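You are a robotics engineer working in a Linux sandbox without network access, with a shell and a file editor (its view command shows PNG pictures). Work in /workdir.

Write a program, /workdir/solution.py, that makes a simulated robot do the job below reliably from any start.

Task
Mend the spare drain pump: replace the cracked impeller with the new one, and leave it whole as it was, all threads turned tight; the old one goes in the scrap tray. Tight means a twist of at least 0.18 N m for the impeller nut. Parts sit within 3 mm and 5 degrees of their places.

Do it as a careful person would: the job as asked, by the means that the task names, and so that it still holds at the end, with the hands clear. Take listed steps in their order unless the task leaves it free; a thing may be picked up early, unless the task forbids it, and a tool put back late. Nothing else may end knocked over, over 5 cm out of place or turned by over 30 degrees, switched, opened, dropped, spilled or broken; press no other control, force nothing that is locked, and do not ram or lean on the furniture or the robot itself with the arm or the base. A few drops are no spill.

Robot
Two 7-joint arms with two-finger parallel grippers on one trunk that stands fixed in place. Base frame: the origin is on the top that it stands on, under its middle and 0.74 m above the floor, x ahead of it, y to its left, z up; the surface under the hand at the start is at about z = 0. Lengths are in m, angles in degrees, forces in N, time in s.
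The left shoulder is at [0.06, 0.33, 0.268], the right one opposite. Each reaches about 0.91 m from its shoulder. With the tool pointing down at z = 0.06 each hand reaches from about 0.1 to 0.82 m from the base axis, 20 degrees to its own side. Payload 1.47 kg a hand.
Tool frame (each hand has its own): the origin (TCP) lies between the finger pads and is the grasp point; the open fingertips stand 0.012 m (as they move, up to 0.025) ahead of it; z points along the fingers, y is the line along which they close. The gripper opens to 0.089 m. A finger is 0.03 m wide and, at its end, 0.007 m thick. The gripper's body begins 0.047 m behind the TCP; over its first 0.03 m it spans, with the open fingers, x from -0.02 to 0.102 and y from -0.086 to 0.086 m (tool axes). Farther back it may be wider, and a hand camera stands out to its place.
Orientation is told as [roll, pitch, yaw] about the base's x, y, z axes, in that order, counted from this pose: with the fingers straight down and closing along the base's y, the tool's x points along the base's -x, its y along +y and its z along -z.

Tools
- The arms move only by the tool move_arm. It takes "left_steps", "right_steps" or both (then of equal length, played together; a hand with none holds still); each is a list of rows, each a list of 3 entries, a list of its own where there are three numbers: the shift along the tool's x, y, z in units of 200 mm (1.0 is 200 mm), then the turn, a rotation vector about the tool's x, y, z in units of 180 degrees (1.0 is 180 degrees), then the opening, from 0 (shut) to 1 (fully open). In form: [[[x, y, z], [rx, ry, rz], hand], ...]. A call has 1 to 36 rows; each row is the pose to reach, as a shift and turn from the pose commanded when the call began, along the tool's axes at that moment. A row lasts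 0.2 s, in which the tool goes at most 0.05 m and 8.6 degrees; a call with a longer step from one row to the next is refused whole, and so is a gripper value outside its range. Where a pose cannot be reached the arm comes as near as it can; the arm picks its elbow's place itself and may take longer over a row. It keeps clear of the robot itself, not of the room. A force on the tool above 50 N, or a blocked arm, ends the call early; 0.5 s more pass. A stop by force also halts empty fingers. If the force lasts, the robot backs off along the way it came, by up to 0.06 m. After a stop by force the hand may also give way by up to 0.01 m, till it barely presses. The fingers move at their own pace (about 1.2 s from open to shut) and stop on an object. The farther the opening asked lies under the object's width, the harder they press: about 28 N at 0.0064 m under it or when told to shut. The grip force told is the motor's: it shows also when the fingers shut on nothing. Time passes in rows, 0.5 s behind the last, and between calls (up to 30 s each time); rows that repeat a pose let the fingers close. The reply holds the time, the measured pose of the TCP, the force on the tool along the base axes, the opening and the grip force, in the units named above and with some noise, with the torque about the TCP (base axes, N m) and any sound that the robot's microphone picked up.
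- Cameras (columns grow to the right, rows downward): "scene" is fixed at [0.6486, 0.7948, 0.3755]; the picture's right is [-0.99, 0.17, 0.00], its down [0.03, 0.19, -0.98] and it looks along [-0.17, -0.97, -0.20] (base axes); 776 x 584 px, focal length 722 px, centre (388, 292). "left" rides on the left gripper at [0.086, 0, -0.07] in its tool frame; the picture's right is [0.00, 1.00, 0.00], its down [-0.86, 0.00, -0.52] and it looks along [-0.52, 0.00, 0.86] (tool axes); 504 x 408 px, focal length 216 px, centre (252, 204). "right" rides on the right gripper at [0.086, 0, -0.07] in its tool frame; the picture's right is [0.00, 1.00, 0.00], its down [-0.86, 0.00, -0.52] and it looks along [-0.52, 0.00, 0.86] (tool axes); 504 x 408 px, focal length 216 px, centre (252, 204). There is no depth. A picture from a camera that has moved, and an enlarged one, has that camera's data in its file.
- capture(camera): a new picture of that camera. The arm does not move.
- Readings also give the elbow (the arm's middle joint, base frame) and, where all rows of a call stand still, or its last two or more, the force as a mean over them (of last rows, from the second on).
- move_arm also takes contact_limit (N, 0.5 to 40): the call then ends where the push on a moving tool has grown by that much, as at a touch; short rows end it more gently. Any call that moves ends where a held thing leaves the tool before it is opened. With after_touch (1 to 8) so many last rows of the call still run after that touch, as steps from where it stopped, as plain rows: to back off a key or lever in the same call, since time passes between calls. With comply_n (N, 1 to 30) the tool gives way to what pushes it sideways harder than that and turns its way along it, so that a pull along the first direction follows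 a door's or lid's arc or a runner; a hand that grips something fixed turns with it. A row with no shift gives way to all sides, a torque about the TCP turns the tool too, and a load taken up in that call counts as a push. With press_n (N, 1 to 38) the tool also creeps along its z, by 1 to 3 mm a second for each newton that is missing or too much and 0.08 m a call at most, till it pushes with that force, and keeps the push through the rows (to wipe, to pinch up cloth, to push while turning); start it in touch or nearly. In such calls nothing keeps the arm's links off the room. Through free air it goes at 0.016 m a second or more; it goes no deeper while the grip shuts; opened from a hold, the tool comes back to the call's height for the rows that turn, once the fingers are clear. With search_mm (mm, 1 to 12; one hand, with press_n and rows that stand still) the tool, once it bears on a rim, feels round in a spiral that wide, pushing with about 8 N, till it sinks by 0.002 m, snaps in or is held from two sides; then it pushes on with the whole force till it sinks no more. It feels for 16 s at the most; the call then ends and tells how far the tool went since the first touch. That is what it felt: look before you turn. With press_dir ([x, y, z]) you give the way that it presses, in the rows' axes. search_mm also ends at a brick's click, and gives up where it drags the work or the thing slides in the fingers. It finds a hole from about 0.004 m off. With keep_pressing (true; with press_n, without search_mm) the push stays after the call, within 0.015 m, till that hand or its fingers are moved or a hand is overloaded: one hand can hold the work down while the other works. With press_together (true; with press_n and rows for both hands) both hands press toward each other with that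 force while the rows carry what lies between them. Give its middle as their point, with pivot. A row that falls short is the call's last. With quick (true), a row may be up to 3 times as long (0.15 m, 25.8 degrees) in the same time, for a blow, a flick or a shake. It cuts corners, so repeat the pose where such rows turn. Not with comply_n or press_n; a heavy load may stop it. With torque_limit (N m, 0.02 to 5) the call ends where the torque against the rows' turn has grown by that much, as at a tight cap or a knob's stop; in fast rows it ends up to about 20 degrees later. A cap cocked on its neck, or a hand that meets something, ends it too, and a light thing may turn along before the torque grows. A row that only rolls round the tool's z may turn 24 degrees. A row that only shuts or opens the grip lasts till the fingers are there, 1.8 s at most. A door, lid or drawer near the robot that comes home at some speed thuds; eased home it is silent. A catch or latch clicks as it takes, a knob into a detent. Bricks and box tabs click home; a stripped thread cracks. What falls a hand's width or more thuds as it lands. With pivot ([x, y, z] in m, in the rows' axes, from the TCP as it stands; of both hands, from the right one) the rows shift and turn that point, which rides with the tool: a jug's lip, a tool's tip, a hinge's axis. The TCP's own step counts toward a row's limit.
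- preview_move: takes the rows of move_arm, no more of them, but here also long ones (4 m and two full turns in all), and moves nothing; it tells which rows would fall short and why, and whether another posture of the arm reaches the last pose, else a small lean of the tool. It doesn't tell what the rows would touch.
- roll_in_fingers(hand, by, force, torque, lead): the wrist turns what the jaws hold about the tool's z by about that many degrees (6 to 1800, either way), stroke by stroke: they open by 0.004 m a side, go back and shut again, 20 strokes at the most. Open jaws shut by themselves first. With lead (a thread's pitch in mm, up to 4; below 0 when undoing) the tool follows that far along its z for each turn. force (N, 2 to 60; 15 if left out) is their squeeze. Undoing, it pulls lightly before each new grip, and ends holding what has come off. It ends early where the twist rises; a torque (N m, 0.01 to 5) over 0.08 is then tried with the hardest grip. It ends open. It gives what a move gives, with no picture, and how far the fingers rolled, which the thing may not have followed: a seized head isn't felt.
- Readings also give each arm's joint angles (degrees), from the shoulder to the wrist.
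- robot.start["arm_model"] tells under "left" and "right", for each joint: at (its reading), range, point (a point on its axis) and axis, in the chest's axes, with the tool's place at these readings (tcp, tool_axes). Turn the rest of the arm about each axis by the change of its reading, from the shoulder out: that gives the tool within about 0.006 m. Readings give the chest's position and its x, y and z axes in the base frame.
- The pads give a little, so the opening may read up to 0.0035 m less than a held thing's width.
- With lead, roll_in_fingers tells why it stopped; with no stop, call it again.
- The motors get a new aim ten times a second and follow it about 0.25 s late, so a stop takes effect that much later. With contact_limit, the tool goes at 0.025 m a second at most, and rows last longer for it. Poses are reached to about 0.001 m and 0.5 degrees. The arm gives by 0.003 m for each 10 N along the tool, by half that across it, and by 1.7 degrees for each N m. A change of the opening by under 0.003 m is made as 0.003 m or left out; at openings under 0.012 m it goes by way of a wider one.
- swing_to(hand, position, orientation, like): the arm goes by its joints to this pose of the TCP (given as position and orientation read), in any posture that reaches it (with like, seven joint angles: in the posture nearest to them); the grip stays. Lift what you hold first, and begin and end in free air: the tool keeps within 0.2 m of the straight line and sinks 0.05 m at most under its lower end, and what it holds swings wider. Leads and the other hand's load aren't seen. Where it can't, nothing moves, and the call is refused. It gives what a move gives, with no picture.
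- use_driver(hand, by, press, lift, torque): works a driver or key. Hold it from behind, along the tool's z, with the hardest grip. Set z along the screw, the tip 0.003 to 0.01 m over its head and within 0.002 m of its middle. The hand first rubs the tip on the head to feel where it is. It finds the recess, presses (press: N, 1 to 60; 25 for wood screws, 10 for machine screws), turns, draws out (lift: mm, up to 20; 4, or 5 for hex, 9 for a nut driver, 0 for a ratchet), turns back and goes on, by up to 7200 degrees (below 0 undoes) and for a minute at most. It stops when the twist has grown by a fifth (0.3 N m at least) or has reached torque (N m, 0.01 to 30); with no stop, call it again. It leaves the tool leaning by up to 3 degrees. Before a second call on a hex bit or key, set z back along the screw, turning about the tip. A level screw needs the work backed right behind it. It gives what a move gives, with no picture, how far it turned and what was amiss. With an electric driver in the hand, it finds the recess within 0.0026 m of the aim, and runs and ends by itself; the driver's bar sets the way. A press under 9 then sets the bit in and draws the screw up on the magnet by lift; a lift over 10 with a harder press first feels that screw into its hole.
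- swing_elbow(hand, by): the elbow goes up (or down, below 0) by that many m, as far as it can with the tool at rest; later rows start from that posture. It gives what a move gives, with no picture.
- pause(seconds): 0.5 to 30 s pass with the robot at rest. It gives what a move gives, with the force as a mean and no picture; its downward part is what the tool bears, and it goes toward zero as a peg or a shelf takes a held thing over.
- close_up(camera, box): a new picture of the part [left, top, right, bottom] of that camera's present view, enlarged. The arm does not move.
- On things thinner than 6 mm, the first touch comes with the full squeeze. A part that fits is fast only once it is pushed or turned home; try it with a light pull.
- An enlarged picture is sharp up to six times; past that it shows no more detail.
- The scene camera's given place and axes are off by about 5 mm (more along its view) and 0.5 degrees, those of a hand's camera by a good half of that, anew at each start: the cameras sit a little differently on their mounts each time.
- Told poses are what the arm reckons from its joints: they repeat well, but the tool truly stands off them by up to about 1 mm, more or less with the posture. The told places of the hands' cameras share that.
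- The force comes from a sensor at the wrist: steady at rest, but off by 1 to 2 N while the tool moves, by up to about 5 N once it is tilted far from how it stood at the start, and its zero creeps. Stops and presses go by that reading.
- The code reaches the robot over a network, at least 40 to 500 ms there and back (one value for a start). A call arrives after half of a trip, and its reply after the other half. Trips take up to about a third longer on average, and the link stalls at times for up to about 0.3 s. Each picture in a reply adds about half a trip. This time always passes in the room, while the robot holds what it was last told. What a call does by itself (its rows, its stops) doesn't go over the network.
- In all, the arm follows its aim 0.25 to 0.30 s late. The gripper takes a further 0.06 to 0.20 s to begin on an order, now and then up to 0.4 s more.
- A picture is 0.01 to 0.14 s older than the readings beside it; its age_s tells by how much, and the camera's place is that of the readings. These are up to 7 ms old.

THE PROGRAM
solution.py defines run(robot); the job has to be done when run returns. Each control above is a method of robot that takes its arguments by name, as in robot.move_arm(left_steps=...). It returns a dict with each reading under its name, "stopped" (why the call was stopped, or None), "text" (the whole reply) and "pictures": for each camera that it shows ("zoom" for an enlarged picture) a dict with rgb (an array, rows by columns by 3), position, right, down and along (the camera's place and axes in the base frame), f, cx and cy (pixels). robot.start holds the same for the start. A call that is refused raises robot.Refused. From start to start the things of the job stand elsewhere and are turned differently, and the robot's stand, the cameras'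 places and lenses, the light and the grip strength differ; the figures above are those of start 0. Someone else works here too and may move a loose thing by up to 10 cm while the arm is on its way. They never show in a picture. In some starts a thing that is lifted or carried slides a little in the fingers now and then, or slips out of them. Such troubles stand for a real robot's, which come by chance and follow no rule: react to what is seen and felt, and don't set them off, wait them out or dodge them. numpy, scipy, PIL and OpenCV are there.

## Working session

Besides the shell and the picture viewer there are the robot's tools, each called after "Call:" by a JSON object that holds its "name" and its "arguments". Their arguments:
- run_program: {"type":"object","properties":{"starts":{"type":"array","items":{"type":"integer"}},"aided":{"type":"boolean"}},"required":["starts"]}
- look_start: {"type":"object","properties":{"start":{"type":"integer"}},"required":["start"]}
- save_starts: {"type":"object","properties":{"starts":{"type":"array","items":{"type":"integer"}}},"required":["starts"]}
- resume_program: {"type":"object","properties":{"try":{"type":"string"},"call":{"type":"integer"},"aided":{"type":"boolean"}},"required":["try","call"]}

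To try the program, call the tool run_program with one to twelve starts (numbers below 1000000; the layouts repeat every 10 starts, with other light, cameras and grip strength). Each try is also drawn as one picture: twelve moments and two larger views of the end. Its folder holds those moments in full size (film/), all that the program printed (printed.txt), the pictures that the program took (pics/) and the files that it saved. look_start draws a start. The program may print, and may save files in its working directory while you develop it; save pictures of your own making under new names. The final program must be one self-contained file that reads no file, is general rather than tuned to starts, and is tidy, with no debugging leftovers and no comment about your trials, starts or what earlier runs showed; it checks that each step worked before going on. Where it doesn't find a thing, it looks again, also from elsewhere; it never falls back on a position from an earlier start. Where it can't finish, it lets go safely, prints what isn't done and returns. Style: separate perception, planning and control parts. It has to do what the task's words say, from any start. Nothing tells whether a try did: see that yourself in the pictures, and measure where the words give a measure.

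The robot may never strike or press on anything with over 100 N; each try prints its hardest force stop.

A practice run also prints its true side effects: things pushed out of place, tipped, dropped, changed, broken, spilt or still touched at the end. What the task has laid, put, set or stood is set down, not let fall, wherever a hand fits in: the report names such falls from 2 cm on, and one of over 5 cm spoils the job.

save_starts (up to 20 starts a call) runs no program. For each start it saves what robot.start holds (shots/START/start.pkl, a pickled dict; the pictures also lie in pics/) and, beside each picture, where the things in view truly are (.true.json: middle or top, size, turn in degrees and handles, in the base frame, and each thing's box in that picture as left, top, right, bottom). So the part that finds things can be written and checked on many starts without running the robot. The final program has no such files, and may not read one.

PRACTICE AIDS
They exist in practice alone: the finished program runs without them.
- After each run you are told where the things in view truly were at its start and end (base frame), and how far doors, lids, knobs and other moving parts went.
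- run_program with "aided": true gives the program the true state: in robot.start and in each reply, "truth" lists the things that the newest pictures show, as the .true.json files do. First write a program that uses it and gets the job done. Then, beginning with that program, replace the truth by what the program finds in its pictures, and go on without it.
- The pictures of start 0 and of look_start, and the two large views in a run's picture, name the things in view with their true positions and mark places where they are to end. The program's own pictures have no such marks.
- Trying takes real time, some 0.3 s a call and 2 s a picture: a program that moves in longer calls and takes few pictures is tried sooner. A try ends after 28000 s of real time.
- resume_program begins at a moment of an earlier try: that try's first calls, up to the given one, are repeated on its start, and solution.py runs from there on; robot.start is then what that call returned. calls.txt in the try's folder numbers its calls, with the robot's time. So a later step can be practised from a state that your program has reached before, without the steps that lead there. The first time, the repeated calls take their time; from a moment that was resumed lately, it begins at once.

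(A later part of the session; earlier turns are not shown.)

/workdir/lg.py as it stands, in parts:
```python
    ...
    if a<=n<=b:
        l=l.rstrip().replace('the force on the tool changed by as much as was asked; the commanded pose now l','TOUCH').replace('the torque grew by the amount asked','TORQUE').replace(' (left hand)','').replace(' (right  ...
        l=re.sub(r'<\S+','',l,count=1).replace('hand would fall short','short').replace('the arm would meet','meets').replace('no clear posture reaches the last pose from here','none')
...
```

```bash
cd /workdir; for s in 1 2 3 4 6 8 9; do echo start $s; grep -E "lower<ease_in|ease_in<fit" runs/019_start$s/printed.txt | sed -E 's/ q [-0-9 ]+ ez [0-9.]+//; s/<\S+//; s/the force on the tool changed.*/TOUCH/; s/\(left hand\)//' | cut -c1-200 | head -5; done; grep -h "heard" runs/019_start*/printed.txt | sed 's/.*heard/heard/' | sort | uniq -c; grep -c preview runs/019_start*/printed.txt | tr '\n' ' '
```

```text
start 1
158 324.4 l lower 31 contact=4 p 0.1299 0.0804 0.1667 o 0.2 0.1 108.0 F -0.5 0.1 0.3 Tz 0.01 w 0.0272 | stopped in row 31 : TOUCH
174 350.7 l lower 11 contact=4 p 0.1295 0.0805 0.1832 o -0.2 -0.1 105.7 F -0.1 0.0 -0.1 Tz 0.01 w 0.0253 | stopped in row 10 : TOUCH
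start 2
159 289.3 l lower 31 contact=4 p 0.1309 0.0803 0.1972 o 0.3 0.0 26.1 F -0.7 0.6 0.2 Tz 0.01 w 0.0269 | stopped in row 10 : TOUCH
160 296.9 l ease_in 22 press_n=6 torque_=0.15 p 0.1305 0.0807 0.1867 o -0.2 0.3 26.3 F -4.3 -0.2 2.0 Tz 0.03 w 0.0269 | 
161 298.2 l lower 17 contact=4 p 0.1312 0.0804 0.1858 o 0.1 0.3 26.7 F -2.8 0.7 0.0 Tz 0.01 w 0.0269 | stopped in row 3 : TOUCH
162 307.2 l ease_in 2 press_n=8 search_=4 p 0.1276 0.0803 0.166 o -1.5 -3.5 28.2 F 0.2 0.5 1.3 Tz 0.01 w 0.0269 | stopped in row 2 : it sank and bears again, or is held from two sides; the commanded p
163 308.6 l lower 3 contact=4 p 0.1276 0.0798 0.166 o -0.1 -3.4 28.0 F 0.8 -0.4 0.6 Tz 0.0 w 0.0269 | stopped in row 3 : TOUCH
start 3
168 267.6 l lower 31 contact=4 p 0.1307 0.0807 0.1654 o -0.1 -0.1 68.0 F -0.5 0.3 0.6 Tz 0.01 w 0.0273 | stopped in row 31 : TOUCH
184 292.0 l lower 11 contact=4 p 0.1301 0.0805 0.1829 o -0.1 0.1 105.7 F -0.6 -0.2 0.2 Tz 0.01 w 0.0251 | stopped in row 10 : TOUCH
start 4
142 286.7 l lower 31 contact=4 p 0.1302 0.0302 0.1657 o -0.1 0.0 117.0 F -0.3 0.5 0.3 Tz 0.0 w 0.0272 | stopped in row 30 : TOUCH
158 313.9 l lower 11 contact=4 p 0.13 0.0295 0.1829 o -0.1 0.0 103.2 F -0.4 0.6 0.0 Tz 0.0 w 0.0253 | stopped in row 10 : TOUCH
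start 6
156 270.8 l lower 31 contact=4 p 0.1303 0.0792 0.1864 o -0.1 0.3 84.8 F -0.2 0.5 0.6 Tz 0.01 w 0.0243 | stopped in row 17 : TOUCH
157 276.7 l ease_in 22 press_n=6 torque_=0.15 p 0.1299 0.0795 0.1673 o 0.4 -0.2 84.7 F -3.2 -0.3 0.7 Tz 0.01 w 0.0249 | 
158 278.0 l lower 4 contact=4 p 0.1296 0.0793 0.1663 o -0.3 -0.2 84.7 F -1.2 -0.1 0.9 Tz 0.01 w 0.0249 | stopped in row 3 : TOUCH
174 302.3 l lower 11 contact=4 p 0.1303 0.0784 0.1837 o -0.2 0.1 105.6 F -0.7 0.2 0.6 Tz 0.02 w 0.0255 | stopped in row 10 : TOUCH
start 8
141 268.5 l lower 31 contact=4 p 0.1296 0.0291 0.1863 o 0.1 0.0 72.8 F 0.0 0.7 -0.2 Tz 0.01 w 0.0268 | stopped in row 17 : TOUCH
142 273.4 l ease_in 22 press_n=6 torque_=0.15 p 0.1303 0.0292 0.1736 o 0.3 0.1 71.9 F 0.0 0.4 -0.3 Tz 0.0 w 0.0268 | stopped in row 15 : the torque grew by the amount asked; the commanded pose is now 
143 274.7 l lower 8 contact=4 p 0.13 0.0292 0.1736 o -0.1 -0.3 71.9 F 0.4 -0.1 -0.3 Tz 0.01 w 0.0268 | stopped in row 3 : TOUCH
144 277.9 l ease_in 2 press_n=8 search_=4 p 0.13 0.0304 0.1657 o -0.3 0.8 72.5 F -0.2 0.1 0.9 Tz -0.01 w 0.0268 | stopped in row 2 : it sank and bears again, or is held from two sides; the commanded p
145 279.3 l lower 3 contact=4 p 0.1301 0.0301 0.1658 o -0.1 0.4 72.5 F -0.1 0.1 0.5 Tz 0.0 w 0.0268 | stopped in row 3 : TOUCH
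start 9
161 324.8 l lower 31 contact=4 p 0.1306 0.0795 0.1856 o 0.0 -0.1 172.3 F 0.1 0.1 -0.1 Tz 0.0 w 0.0268 | stopped in row 17 : TOUCH
162 330.1 l ease_in 22 press_n=6 torque_=0.15 p 0.1302 0.0798 0.1663 o 0.1 0.3 172.1 F -1.4 0.0 4.2 Tz 0.0 w 0.0268 | 
163 331.6 l lower 3 contact=4 p 0.1302 0.0799 0.1663 o 0.0 0.2 172.2 F 0.4 0.3 0.2 Tz 0.01 w 0.0268 | stopped in row 3 : TOUCH
179 362.9 l lower 11 contact=4 p 0.1301 0.0803 0.1831 o 0.3 -0.1 105.9 F 0.4 -0.3 0.2 Tz 0.02 w 0.0256 | stopped in row 11 : TOUCH
     10 heard: pop
      1 heard: snap
      1 heard: thud, thud
runs/019_start0/printed.txt:0 runs/019_start1/printed.txt:0 runs/019_start2/printed.txt:0 runs/019_start3/printed.txt:9 runs/019_start4/printed.txt:0 runs/019_start5/printed.txt:0 runs/019_start6/printed.txt:0 runs/019_start7/printed.txt:0 runs/019_start8/printed.txt:0 runs/019_start9/printed.txt:0 
```

```bash
cd /workdir && ls && wc -l src/*.py dev_*.py && cat src/a_common.py && cat build.sh dev_log.py dev_truth.py
```

```text
build.sh
dev_log.py
dev_truth.py
exp.py
kin.py
kin0.py
last.sh
lg.py
lib0.py
mock.py
pics
runs
sheet.py
shots
solution.py
src
start0
util.py
  134 src/a_common.py
  217 src/c_planning.py
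  167 src/d_control.py
  373 src/e_job.py
   62 dev_log.py
   74 dev_truth.py
 1027 total
"""Replace the cracked impeller of the spare drain pump.

The strainer, the inlet plate and the nut are taken off and set aside, the old impeller goes into
the scrap tray, and the pump is built up again round the new one.

Lengths are in m and angles in degrees. A hand's pose is (x, y, z, yaw, lean): fingers down, turned
by yaw about the vertical and leant about the line along which they close. A thing's place is
(x, y, z, yaw): the middle of its underside and the way that it faces.
"""
from dataclasses import dataclass, field
from itertools import islice, product

import cv2
import numpy as np
from scipy.optimize import least_squares
from scipy.spatial.transform import Rotation


# ======================================================================================
# Geometry, and the things of the job
# ======================================================================================

UP = np.array([0.0, 0.0, 1.0])
FINGERS_DOWN = np.diag([-1.0, 1.0, -1.0])
FULL_OPENING = 0.0887


class Trouble(Exception):
    """A step did not work."""


class Lost(Trouble):
    """The part is not in the hand."""


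def wrap(angle, period=360.0):
    return (angle + period / 2) % period - period / 2


def heading(angle):
    return np.array([np.cos(np.radians(angle)), np.sin(np.radians(angle))])


def bearing(vector):
    return float(np.degrees(np.arctan2(vector[1], vector[0])))


def turn(axis, angle):
    return Rotation.from_euler(axis, angle, degrees=True).as_matrix()


def tool_axes(pose):
    return turn("z", pose[3]) @ FINGERS_DOWN @ turn("y", pose[4])


def moved(pose, x=0.0, y=0.0, z=0.0, yaw=0.0):
    return np.asarray(pose) + [x, y, z, yaw, 0.0]


def backed(pose, distance):
    """The pose drawn back along the fingers."""
    return moved(pose, *(-distance * tool_axes(pose)[:, 2]))


def tip_reach(opening):
    """How far the fingertips stand ahead of the TCP: their links swing them out as they close."""
    link = 0.055
    return 0.0247 - link + np.sqrt(link ** 2 - ((opening - 0.018) / 2) ** 2)


@dataclass(frozen=True)
class Part:
    name: str
    radius: float
    height: float
    width: float      # of the round boss by which it is held
    boss: float       # the fingertips stay this high over its underside
    seat: float       # height of its underside in the pump
    period: float     # it fits again after this much of a turn


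STRAINER = Part("strainer", 0.0705, 0.048, 0.040, 0.0345, 0.144, 360.0)
PLATE = Part("inlet plate", 0.056, 0.025, 0.044, 0.009, 0.142, 360.0)
NUT = Part("impeller nut", 0.013, 0.015, 0.026, 0.0035, 0.149, 360.0)
OLD_IMPELLER = Part("cracked impeller", 0.040, 0.024, 0.026, 0.0163, 0.125, 180.0)
NEW_IMPELLER = Part("new impeller", 0.040, 0.024, 0.026, 0.0163, 0.125, 180.0)

THREAD_PITCH = 0.001
TIGHT = 0.26          # N m, well over the 0.18 that is asked for
CASING_TOP = 0.151
TRAY_SIZE = (0.130, 0.150, 0.028)
TRAY_FLOOR = 0.004
LEAFLET_SIZE = (0.193, 0.420, 0.265)


@dataclass
class Hold:
    """How a part sits in the hand."""
    part: Part
    offset: np.ndarray    # the middle of its underside, in the tool frame
    yaw: float            # its yaw less the hand's
    lean: float           # the hand's lean at which it is level

    @classmethod
    def of(cls, part, place, pose):
        return cls(part, tool_axes(pose).T @ (place[:3] - pose[:3]), place[3] - pose[3], pose[4])

    def pose_for(self, place):
        pose = np.array([0.0, 0.0, 0.0, place[3] - self.yaw, self.lean])
        pose[:3] = place[:3] - tool_axes(pose) @ self.offset
        return pose

    def pose_at(self, point, yaw):
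        return self.pose_for(np.append(point[:3], yaw + self.yaw))

    def is_square(self):
        """Whether it is level, and near the middle of the fingers."""
        return abs(self.lean) < 3.0 and abs(self.offset[0]) < 0.006

    def place_at(self, pose):
        return np.append(pose[:3] + tool_axes(pose) @ self.offset, pose[3] + self.yaw)


@dataclass
class Bench:
    """What is known of the workplace."""
    pump: np.ndarray = None       # faces the way of the notch in its casing
    tray: np.ndarray = None
    leaflet: np.ndarray = None
    room: np.ndarray = None       # (x, y, distance to the nearest thing or edge) over the bare top
    places: dict = field(default_factory=dict)

    def in_pump(self, place):
        return np.linalg.norm(place[:2] - self.pump[:2]) < 0.06 and place[2] > 0.1
#!/bin/bash
# build.sh truth|log|final
cd /workdir
case $1 in
truth) cat src/a_common.py src/c_planning.py src/d_control.py src/e_job.py dev_log.py dev_truth.py > solution.py;;
log) cat src/a_common.py src/b_perception.py src/c_planning.py src/d_control.py src/e_job.py dev_log.py dev_eyes.py > solution.py;;
final) cat src/a_common.py src/b_perception.py src/c_planning.py src/d_control.py src/e_job.py > solution.py;;
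esac
python3 -m pyflakes solution.py 2>/dev/null; python3 -c "import solution"; wc -l solution.py


# ---------------------------------------------------------------- development only
import pickle as _pickle, time as _time, sys as _sys
np.set_printoptions(precision=4, suppress=True, linewidth=200)


class Logged:
    def __init__(s, robot):
        s._r = robot; s.start = robot.start; s.Refused = robot.Refused; s.n = 0; s.truth = robot.start.get('truth'); s.time = 0

    def __getattr__(s, name):
        f = getattr(s._r, name)
        def call(**kw):
            fr = _sys._getframe(1); who = []
            while fr and len(who) < 3:
                if fr.f_code.co_name not in ('go', 'attempt', 'run', '_run', '<listcomp>', 'picture', 'look', 'look_at', 'wrapped', '<module>'): who.append(fr.f_code.co_name)
                fr = fr.f_back
            who = '<'.join(who[:3])
            try:
                r = f(**kw)
            except s.Refused as e:
                print('   REFUSED', name, who, str(e)[:200]); raise
            s.n += 1
            if r.get('pictures'):
                s.truth = r.get('truth')
                for p in r['pictures'].values(): p['truth'] = r.get('truth'); p['n'] = s.n
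                return r
            if name == 'preview_move':
                if 'every row' not in r['text']: print(f'{s.n:3d} preview', r['text'][:230].replace('\n', ' '))
                return r
            hands = [kw['hand']] if 'hand' in kw else [h for h in ('left', 'right') if h + '_steps' in kw]
            extra = [l[:150] for l in r['text'].split('\n') if not l.startswith(('left_', 'right_', 'chest', 'time_s', 'stopped in', 'stops so', 'truth')) and 'joints allow' not in l]
            opts = {k: v for k, v in kw.items() if not k.endswith('_steps') and k not in ('hand', 'position', 'orientation', 'like', 'by')}
            for h in hands:
                print(f"{s.n:3d} {r.get('time_s')} {h[0]} {who}", len(kw.get(h + '_steps', [])), *[f'{k[:7]}={v}' for k, v in opts.items()],
                      'p', *r[h + '_position'], 'o', *r[h + '_orientation'], 'F', *r[h + '_wrist_force'], 'Tz', r[h + '_ft_torque'][2], 'w', r[h + '_opening'],
                      'q', *[round(a) for a in r[h + '_joint angles']], 'ez', round(r[h + '_elbow'][2], 2), '|', (r['stopped'] or '')[:110], *extra)
            s.time = r.get('time_s')
            return r
        return call


_VIEWS = []
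_plain_run = run
_plain_attempt = Job.attempt


def _attempt(self, step):
    print(f'=== {step.__name__} call {self.robot.n} t {self.robot.time}')
    return _plain_attempt(self, step)


Job.attempt = _attempt


def run(robot):
    try:
        _plain_run(Logged(robot))
    finally:
        _pickle.dump(_VIEWS, open('views.pkl', 'wb'))
        print(' ' * 2100 + 'end')


NAMES = {STRAINER: 'pump strainer', PLATE: 'inlet plate', NUT: 'impeller nut', OLD_IMPELLER: 'cracked impeller', NEW_IMPELLER: 'new impeller'}


class Eyes:
    def __init__(s, bench): s.bench = bench

    def view(s, picture, side, frame, opening):
        v = dict(picture); v.update(side=side, frame=frame, opening=opening)
        rec = {k: x for k, x in v.items() if k != 'rgb'}; rec['asked'] = []
        v['rec'] = rec; _VIEWS.append(rec)
        return v

    def thing(s, name, views):
        for v in views:
            for t in v['truth'] or []:
                if t['name'] == name: return t

    def place(s, part, views):
        t = s.thing(NAMES[part], views)
        if t is None: return None
        p = np.array([*t['centre'][:2], t['centre'][2] - part.height / 2, t['yaw'] - 90.0])
        if part is PLATE: p[:2] -= 0.0045 * heading(p[3])
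        if abs(p[2]) < 0.0012: p[2] = 0
        print('      truth', part.name, t['centre'], t['yaw'], 'tilt', t['tilt'], t['foot_top_z'])
        return p

    def survey(s, views):
        for v in views: v['rec']['asked'].append(('survey',))
        b = s.bench
        b.places[STRAINER] = s.place(STRAINER, views)
        b.pump = b.places[STRAINER] * [1, 1, 0, 1]
        b.places[NEW_IMPELLER] = s.place(NEW_IMPELLER, views)
        s.find_tray(*views)
        t = s.thing('drain pump leaflet', views)
        yaw = t['yaw'] - 90.0
        if heading(yaw) @ (b.pump[:2] - t['centre'][:2]) < 0: yaw += 180
        b.leaflet = np.array([*t['centre'][:2], 0, yaw])
        x0, x1, y0, y1 = (-0.095, 0.647, -0.476, 0.42) if b.pump[0] > 0.3 else (-0.095, 0.607, -0.42, b.pump[1] + 0.34)
        X, Y = [a.ravel() for a in np.meshgrid(np.arange(x0, x1, 0.015), np.arange(y0, y1, 0.015))]
        b.room = np.column_stack([X, Y, np.min([X - x0, x1 - X, Y - y0, y1 - Y], axis=0)])
        print('      bench', b.pump, b.tray, b.leaflet)
        return True

    def find_tray(s, *views):
        views[0]['rec']['asked'].append(('tray',))
        t = s.thing('scrap tray inside', views)
        if t: s.bench.tray = np.array([*t['top'][:2], 0, t['yaw'] - 90.0])
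        print('      tray', t)

    def sight_pump(s, part, views):
        for v in views: v['rec']['asked'].append(('sight', part.name))
        p = s.place(part, views)
        s.bench.places[part] = np.array([*s.bench.pump[:2], part.seat, p[3]])
        if part is PLATE: s.bench.pump[3] = p[3]

    def locate(s, part, view, last):
        view['rec']['asked'].append(('locate', part.name, last))
        return s.place(part, [view])

    def measure(s, part, view, guess):
        view['rec']['asked'].append(('measure', part.name, guess))
        return s.place(part, [view])

    def in_hand(s, hold, view):
        view['rec']['asked'].append(('in_hand', hold.part.name, hold.offset, hold.yaw, hold.lean))
        p = s.place(hold.part, [view])
        if p is None: return None
        pos, axes = view['frame']
        yaw = bearing(axes[:, 1]) - 90
        new = Hold(hold.part, axes.T @ (p[:3] - pos), hold.yaw + wrap(p[3] - yaw - hold.yaw), hold.lean)
        print('      hold', new.offset, round(new.yaw, 1), 'change', new.offset - hold.offset, round(new.yaw - hold.yaw, 1))
        return new
```

```bash
cd /workdir && cat src/c_planning.py src/d_control.py
```

```text
# ======================================================================================
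# Planning: obstacles, grasps, places to put things and the ways between them
# ======================================================================================

SHOULDERS = {"left": np.array([0.06, 0.33]), "right": np.array([0.06, -0.33])}
SHOULDER_HEIGHT = 0.268
HANDEDNESS = {"left": 1.0, "right": -1.0}
OTHER = {"left": "right", "right": "left"}
REACH = (0.26, 0.66)
WRIST_REACH = 0.66
HOVER = 0.06
CEILING = 0.40
PARKED = np.array([0.42, 0.55, 0.42, 65.0, 0.0])      # of the left arm: elbow out, shoulder turned from the work
PARKED_JOINTS = [85.0, -61.0, -51.0, 88.0, -56.0, 124.0, -100.0]


def for_side(pose, side):
    """A pose of the left hand, or its mirror image for the right."""
    return pose * [1, HANDEDNESS[side], 1, HANDEDNESS[side], 1]


def box(place, size, shift=(0.0, 0.0, 0.0)):
    """A convex solid is a list of planes (outward normal, offset)."""
    axes = turn("z", place[3])
    middle = place[:3] + axes @ shift + UP * size[2] / 2
    return np.array([[*(sign * normal), sign * normal @ middle + length / 2]
                     for normal, length in zip(axes.T, size) for sign in (1, -1)])


def column(centre, radius, low, high):
    sides = [[*heading(a), 0.0, heading(a) @ centre[:2] + radius] for a in range(0, 360, 30)]
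    return np.array(sides + [[0, 0, 1, high], [0, 0, -1, -low]])


def easel(place):
    depth, _, height = LEAFLET_SIZE
    front = np.append(heading(place[3]), 0.0)
    normal = (front * height + UP * depth * 0.8) / np.hypot(height, depth * 0.8)
    return np.vstack([box(place, LEAFLET_SIZE), [*normal, normal @ (place[:3] + front * depth / 2)]])


def hand_spheres(opening):
    """The hand as spheres (x, y, z, radius) in the tool frame; the first four are the fingertips."""
    tip, half = tip_reach(opening), opening / 2
    spheres = [(x, s * (half + 0.004), tip - 0.006, 0.006) for x in (-0.008, 0.008) for s in (-1, 1)]
    for s in (-1, 1):
        spheres += [(0, s * (half + 0.006), tip - 0.022, 0.014), (0, s * (half + 0.010), tip - 0.046, 0.018),
                    (0, s * (0.035 + opening / 3), -0.066, 0.022), (0, s * 0.025, -0.090, 0.040),
                    (0, s * 0.020, -0.130, 0.042)]
    spheres += [(0, 0, -0.180, 0.046), (0, 0, -0.240, 0.050), (0.086, 0, -0.075, 0.027), (0.060, 0, -0.110, 0.025)]
    return np.array(spheres)


def load_spheres(hold):
    part = hold.part
    axes = tool_axes([0, 0, 0, 0, hold.lean])
    radius = min(0.015, part.height / 2)
    ring = [(*((part.radius - radius) * heading(a)), radius) for a in range(0, 360, 30)] + [(0, 0, radius)]
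    return np.column_stack([hold.offset + np.array(ring) @ axes, np.full(len(ring), radius)])


def between(poses, step=0.02, angle=10.0):
    """The poses, with others filled in between them."""
    filled = [poses[0]]
    for a, b in zip(poses, poses[1:]):
        count = int(np.ceil(max(np.linalg.norm(b[:3] - a[:3]) / step, np.abs(b[3:] - a[3:]).max() / angle, 1)))
        filled += [a + (b - a) * k / count for k in range(1, count + 1)]
    return filled


class Planner:
    def __init__(self, bench, side):
        self.bench = bench
        self.side = side
        self.shoulder = SHOULDERS[side]
        self.other_shoulder = SHOULDERS[OTHER[side]]

    def solids(self, without=None, with_pump=True):
        bench, origin, other = self.bench, np.zeros(4), self.other_shoulder
        solids = [column(origin, 0.052, 0, 0.10), box(origin, (0.165, 0.07, 0.045), (-0.005, 0, 0.075)),
                  column([-0.015, 0], 0.03, 0, 0.3), column([-0.055, 0], 0.045, 0.3, 0.8),
                  column(self.shoulder, 0.075, 0, 0.7), column(other, 0.066, 0, 0.34),
                  box(np.array([*other, 0.2, 0.0]), (0.26, 0.11, 0.14))]
        if with_pump:
            outlet = bench.pump[:2] + 0.105 * heading(bench.pump[3] - 135)
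            solids += [box(bench.pump, (0.18, 0.20, 0.012)), box(bench.pump, (0.09, 0.17, 0.09)),
                       box(bench.pump, (0.04, 0.05, 0.035), (-0.07, 0.07, 0)),
                       column(bench.pump, 0.072, 0, CASING_TOP), column(bench.pump, 0.01, 0, 0.16),
                       column(outlet, 0.024, 0.09, CASING_TOP)]
        if bench.tray is not None:
            depth, length, height = TRAY_SIZE
            for s in (-0.5, 0.5):
                solids += [box(bench.tray, (0.006, length, height), (s * (depth - 0.006), 0, 0)),
                           box(bench.tray, (depth, 0.006, height), (0, s * (length - 0.006), 0))]
        if bench.leaflet is not None:
            solids.append(easel(bench.leaflet))
        for part, place in bench.places.items():
            if part != without and (with_pump or not bench.in_pump(place)):
                solids += [column(place, part.radius, place[2], place[2] + part.boss),
                           column(place, part.width / 2, place[2], place[2] + part.height)]
        return solids

    def gaps(self, poses, spheres, solids):
        """For each pose, the least distance from the spheres and the wrist to the solids, or to the end of the reach."""
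        poses = np.asarray(poses)
        axes = Rotation.from_euler("z", poses[:, 3:4], degrees=True).as_matrix() @ FINGERS_DOWN \
            @ Rotation.from_euler("y", poses[:, 4:5], degrees=True).as_matrix()
        points = poses[:, None, :3] + np.einsum("pij,sj->psi", axes, spheres[:, :3])
        wrist = poses[:, :3] - 0.247 * axes[:, :, 2]
        inward = self.shoulder - wrist[:, :2]
        wrist[:, :2] += 0.076 * inward / np.linalg.norm(inward, axis=1, keepdims=True)
        points = np.concatenate([points, wrist[:, None]], axis=1)
        radii = np.append(spheres[:, 3], 0.05)
        distances = np.min([(points @ planes[:, :3].T - planes[:, 3]).max(axis=2) for planes in solids], axis=0)
        stretch = np.linalg.norm(wrist - [*self.shoulder, SHOULDER_HEIGHT], axis=1)
        return np.minimum((distances - radii).min(axis=1), WRIST_REACH - stretch)

    def easy_yaw(self, point):
        """The hand's yaw over a point at which the last joint is in the middle of its range."""
        return bearing(point[:2] - self.shoulder) + 180.0 * HANDEDNESS[self.side]

    def eased(self, pose, period=360.0):
        """The like pose whose yaw is easiest on the wrist."""
        easy = self.easy_yaw(pose)
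        return moved(pose, yaw=easy + wrap(pose[3] - easy, period) - pose[3])

    def routes(self, start, goal, opening, hold=None):
        """Ways up, across and down that are clear of things, the shortest first."""
        spheres = np.vstack([hand_spheres(opening), load_spheres(hold)]) if hold else hand_spheres(opening)
        solids = self.solids(hold.part if hold else None)
        wanted = float(np.clip(self.gaps([start, goal], spheres, solids).min() - 0.002, 0.004, 0.025))
        across = heading(bearing(goal - start) + 90)
        floor = max(start[2], goal[2])
        options = product(np.arange(floor, max(floor, CEILING) + 0.001, 0.03), (0, 0.06, -0.06, 0.13, -0.13), (0.5, 0, 1))
        tight = []
        for height, bend, turned in sorted(options, key=lambda o: 2 * o[0] + 1.5 * abs(o[1]) + 0.1 * abs(o[2] - 0.5)):
            middle = np.array([*(start[:2] + goal[:2]) / 2 + bend * across, height, *start[3:] + turned * (goal - start)[3:]])
            way = [moved(start, z=height - start[2]), middle, moved(goal, z=height - goal[2]), goal]
            gap = self.gaps(between([start] + way), spheres, solids).min()
            if gap >= wanted:
                yield way
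            elif gap > min(wanted - 0.01, 0.004):
                tight.append((gap, way))
        yield from (way for _, way in sorted(tight, key=lambda found: -found[0]))

    @staticmethod
    def grasp(part, place, yaw, lean=0.0):
        """The pose that takes a part by its boss. Leant, it holds the boss nearer the fingertips' lower corner."""
        pose = np.array([*place[:3], yaw, lean])
        axes = tool_axes(pose)
        slope = np.radians(lean)
        aside = np.sign(lean) * 0.006
        contact = place[:3] + UP * (part.boss + 0.007 * abs(np.sin(slope)))
        pose[:3] = contact + aside * axes[:, 0] - tip_reach(part.width) * axes[:, 2]
        return pose

    def grasps(self, part, place):
        """Grasps that are clear of other things, the likeliest first."""
        in_pump = self.bench.in_pump(place)
        spheres, solids = hand_spheres(part.width + 0.022), self.solids(part, not in_pump)
        found = []
        for lean, offset in product((0,) if in_pump else (0, 12, -12, 20, -20, 28, -28), range(-180, 181, 20)):
            pose = self.grasp(part, place, self.easy_yaw(place) + offset, lean)
            way = between([pose, backed(pose, HOVER), moved(backed(pose, HOVER), z=0.12)], 0.03)
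            gap = min(self.gaps(way, spheres[4:], solids).min(), self.gaps(way, spheres, solids).min() + 0.01)
            if gap > 0.005:
                cost = abs(lean) / 6 + abs(offset) / 150 - 100 * min(gap, 0.025)
                if part is PLATE:
                    cost += max(abs(wrap(pose[3] + 180 - place[3])) - 60, 0) / 50
                found.append((cost, pose))
        return [pose for _, pose in sorted(found, key=lambda item: item[0])]

    def clearances(self, hold, poses):
        """How far hand and load keep off other things on the way down to each pose."""
        solids = self.solids(hold.part)
        shapes = hand_spheres(hold.part.width + 0.022), load_spheres(hold)
        return np.min([self.gaps(poses + [0, 0, z, 0, 0], spheres, solids)
                       for spheres in shapes for z in (0, 0.06, 0.12, 0.18)], axis=0)

    def spots(self, hold):
        """Poses that stand a held part on the bare top, the likeliest first."""
        part, room = hold.part, self.bench.room
        distance = np.linalg.norm(room[:, :2] - self.shoulder, axis=1)
        room = room[(room[:, 2] > part.radius + 0.012) & (distance > REACH[0]) & (distance < REACH[1])]
        away = np.linalg.norm(room[:, :2] - self.bench.pump[:2], axis=1) \
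            + 2 * np.maximum(0.4 - np.linalg.norm(room[:, :2] - self.other_shoulder, axis=1), 0)
        options = []
        for offset in (0, 60, -60, 120, -120) if len(room) else ():
            poses = np.array([hold.pose_at([x, y, 0.0], self.easy_yaw(np.array([x, y])) + offset) for x, y, _ in room])
            gaps = np.minimum(self.clearances(hold, poses), room[:, 2] - part.radius + 0.01)
            costs = away + abs(offset) / 3000 - 12 * np.minimum(gaps, 0.04)
            options += [(cost, pose) for cost, gap, pose in zip(costs, gaps, poses) if gap > 0.012]
        chosen = []
        for _, pose in sorted(options, key=lambda option: option[0]):
            if len(chosen) < 12 and all(np.linalg.norm(pose[:2] - other[:2]) > 0.04 for other in chosen):
                chosen.append(pose)
        return chosen

    def tray_spots(self, hold):
        """Poses that stand a held part in the middle of the scrap tray, the likeliest first."""
        middle = self.bench.tray[:3] + UP * TRAY_FLOOR
        offsets = np.arange(-150, 151, 30)
        poses = np.array([hold.pose_at(middle, self.easy_yaw(middle) + offset) for offset in offsets])
        gaps = np.min([self.gaps(poses + [0, 0, z, 0, 0], hand_spheres(hold.part.width + 0.022), self.solids(hold.part))
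                       for z in (0, 0.06, 0.12, 0.18)], axis=0)
        order = np.argsort(np.abs(offsets) / 150 - 100 * np.minimum(gaps, 0.04))
        return [poses[k] for k in order if gaps[k] > 0.004]

    def lookouts(self, point):
        """High poses to look from: round a point, if there is one, then all over the bench."""
        points = [] if point is None else [(point[:2], 0.30)]
        points += [(self.bench.pump[:2], 0.38)] + [(np.array([0.34, y]), 0.40) for y in (0.2, -0.15)]
        spheres, solids = hand_spheres(FULL_OPENING), self.solids()
        poses = [np.array([*xy, z, self.easy_yaw(xy) + offset, 0.0]) for xy, z in points for offset in (0, 120, -120)]
        return [pose for pose in poses if self.gaps([pose], spheres, solids)[0] > 0.02]


# ======================================================================================
# Control: one arm
# ======================================================================================

ROW_LIMIT = 36
FAST, SLOW, CREEP = 0.045, 0.004, 0.0015     # m to a row
GIVE = np.array([0.00015, 0.00015, 0.0003])  # m that the arm gives for each N


class Arm:
    """Moves an arm through poses in the base frame and keeps its latest readings."""

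    def __init__(self, robot, side):
        self.robot = robot
        self.side = side
        self.reading = robot.start
        self.opening = self.width
        self.aim = self.frame()
        self.pose = np.zeros(5)
        self.pose = self.measured() * [1, 1, 1, 1, 0]

    def read(self, name):
        return np.array(self.reading[f"{self.side}_{name}"])

    @property
    def width(self):
        return float(self.read("opening"))

    @property
    def force(self):
        return self.read("wrist_force")

    @property
    def twist(self):
        return float(self.read("ft_torque")[2])

    def frame(self):
        """The tool's position and axes, as read."""
        axes = Rotation.from_euler("xyz", self.read("orientation"), degrees=True).as_matrix() @ FINGERS_DOWN
        return self.read("position"), axes

    def measured(self):
        position, axes = self.frame()
        yaw = self.pose[3] + wrap(bearing(axes[:, 1]) - 90 - self.pose[3])
        level = tool_axes([0, 0, 0, yaw, 0])
        return np.array([*position, yaw, np.degrees(np.arctan2(axes[:, 2] @ level[:, 0], axes[:, 2] @ level[:, 2]))])

    def steps(self, stops, step=FAST, angle=None):
        """(pose, opening) for each row. A stop is a pose, or an opening; till the first pose the hand stays as it is."""
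        pose, opening, steps, moving = self.pose, self.opening, [], False
        for stop in stops:
            if np.isscalar(stop):
                opening = stop
                steps.append((pose if moving else None, opening))
                continue
            change = stop - pose
            if moving and not change.any():
                continue
            rolls = np.abs(change[:3]).max() < 1e-9 and pose[4] == stop[4] == 0
            count = int(np.ceil(max(np.linalg.norm(change[:3]) / step,
                                    np.hypot(*change[3:]) / (angle or (23.5 if rolls else 7.5)), 1)))
            steps += [(pose + change * k / count, opening) for k in range(0 if rolls and not moving else 1, count + 1)]
            pose, moving = stop, True
        return steps

    def rows(self, steps):
        """The rows of one call: shifts and turns from the pose that the arm now aims at."""
        position, axes = self.aim
        rows, last = [], np.zeros(3)
        for pose, opening in steps:
            shift = vector = np.zeros(3)
            if pose is not None:
                shift = axes.T @ (pose[:3] - position) / 0.2
                vector = Rotation.from_matrix(axes.T @ tool_axes(pose)).as_rotvec() / np.pi
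                if np.linalg.norm(vector - last) > 1:
                    vector = vector - 2 * vector / np.linalg.norm(vector)
            last = vector
            rows.append([shift.tolist(), vector.tolist(), float(np.clip(opening / FULL_OPENING, 0, 1))])
        return rows

    def calls(self, steps):
        """The steps in lots that fit one call and turn the hand by less than a whole turn."""
        lot, start = [], self.pose
        for pose, opening in steps:
            if len(lot) == ROW_LIMIT or (pose is not None and abs(pose[3] - start[3]) > 270):
                yield lot
                lot, start = [(self.pose, self.opening)], self.pose
            lot.append((pose, opening))
        yield lot

    def take_in(self, reading, steps, pressed=False):
        """Note the reply to a call; true if all of its rows were done."""
        self.reading = reading
        done = not reading["stopped"] and "out of reach" not in reading["text"]
        position, axes = self.frame()
        has_moved = steps[-1][0] is not None
        steps = [(self.pose if pose is None else pose, opening) for pose, opening in steps]
        if done and not pressed:
            self.pose, self.opening = steps[-1]
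            aim = (self.pose[:3], tool_axes(self.pose)) if has_moved else self.aim
            share = 0.4 if np.linalg.norm(self.force) < 2.5 and abs(self.twist) < 0.06 else 0.0
            off = Rotation.from_matrix(axes @ aim[1].T).as_rotvec()
            self.aim = aim[0] + share * (position - aim[0]), Rotation.from_rotvec(share * off).as_matrix() @ aim[1]
            return True
        yaw = self.measured()[3]
        self.pose, self.opening = steps[-1] if done else min(
            steps[::-1], key=lambda step: np.linalg.norm(step[0][:3] - position) + 1e-4 * abs(wrap(step[0][3] - yaw)))
        self.aim = position - self.force * GIVE, axes
        off = np.append(self.aim[0], self.measured()[3:]) - self.pose
        self.pose = self.pose + np.where(np.abs(off) > [0.001, 0.001, 0.0, 0.5, 1.0], off, 0.0)
        return done

    def go(self, *stops, step=FAST, angle=None, **options):
        """Go through the stops; false if something ended the move early."""
        for steps in self.calls(self.steps(stops, step, angle)):
            reading = self.robot.move_arm(**{f"{self.side}_steps": self.rows(steps)}, **options)
            if not self.take_in(reading, steps, "press_n" in options):
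                return False
        return True

    def can_reach(self, poses):
        steps = [(pose, self.opening) for pose in between([self.pose, *poses], 0.2, 90.0)[1:]]
        try:
            return "every row is in reach" in self.robot.preview_move(**{f"{self.side}_steps": self.rows(steps)})["text"]
        except self.robot.Refused:
            return False

    def swing(self, pose, joints):
        """Go to an upright pose by the joints, in the posture nearest to the given one."""
        self.reading = self.robot.swing_to(hand=self.side, position=pose[:3].tolist(),
                                           orientation=[0.0, 0.0, float(wrap(pose[3]))], like=[float(q) for q in joints])
        self.aim, self.pose = self.frame(), pose
        self.pose = self.measured() * [1, 1, 1, 1, 0]

    def roll_wrist(self, angle):
        """Turn the last joint alone, so that the arm sweeps over nothing."""
        joints = self.read("joint angles") + np.append(np.zeros(6), angle)
        self.swing(moved(self.pose, yaw=angle * HANDEDNESS[self.side]), joints)

    def raise_elbow(self):
        """Bring the elbow back up if it has wandered to a side."""
        reach = self.read("position")[:2] - SHOULDERS[self.side]
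        if abs(heading(bearing(reach) + 90) @ (self.read("elbow")[:2] - SHOULDERS[self.side])) > 0.08:
            self.reading = self.robot.swing_elbow(hand=self.side, by=0.3)

    def picture(self, point=None, radius=None):
        """The hand camera's whole view, or a close-up of the ball round a point."""
        frame = None if point is None else close_up_frame(self.measured(), point, radius)
        if frame:
            return self.robot.close_up(camera=self.side, box=frame)["pictures"]["zoom"]
        return self.robot.capture(camera=self.side)["pictures"][self.side]


def close_up_frame(pose, point, radius):
    """The part of a hand camera's picture that holds the ball round a point, if that is worth enlarging."""
    seen = turn("y", 31.0) @ (tool_axes(pose).T @ (point[:3] - pose[:3]) - [0.086, 0.0, -0.07])
    if seen[2] < radius:
        return None
    size = np.array([504.0, 408.0])
    middle = size / 2 + 216.0 * np.array([seen[1], -seen[0]]) / seen[2]
    half = np.maximum(216.0 * radius / seen[2], 36.0) * size / size[1]
    if half[1] > 180:
        return None
    middle = np.clip(middle, half, size - half)
    return [int(v) for v in (*np.ceil(middle - half), *np.floor(middle + half))]
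```

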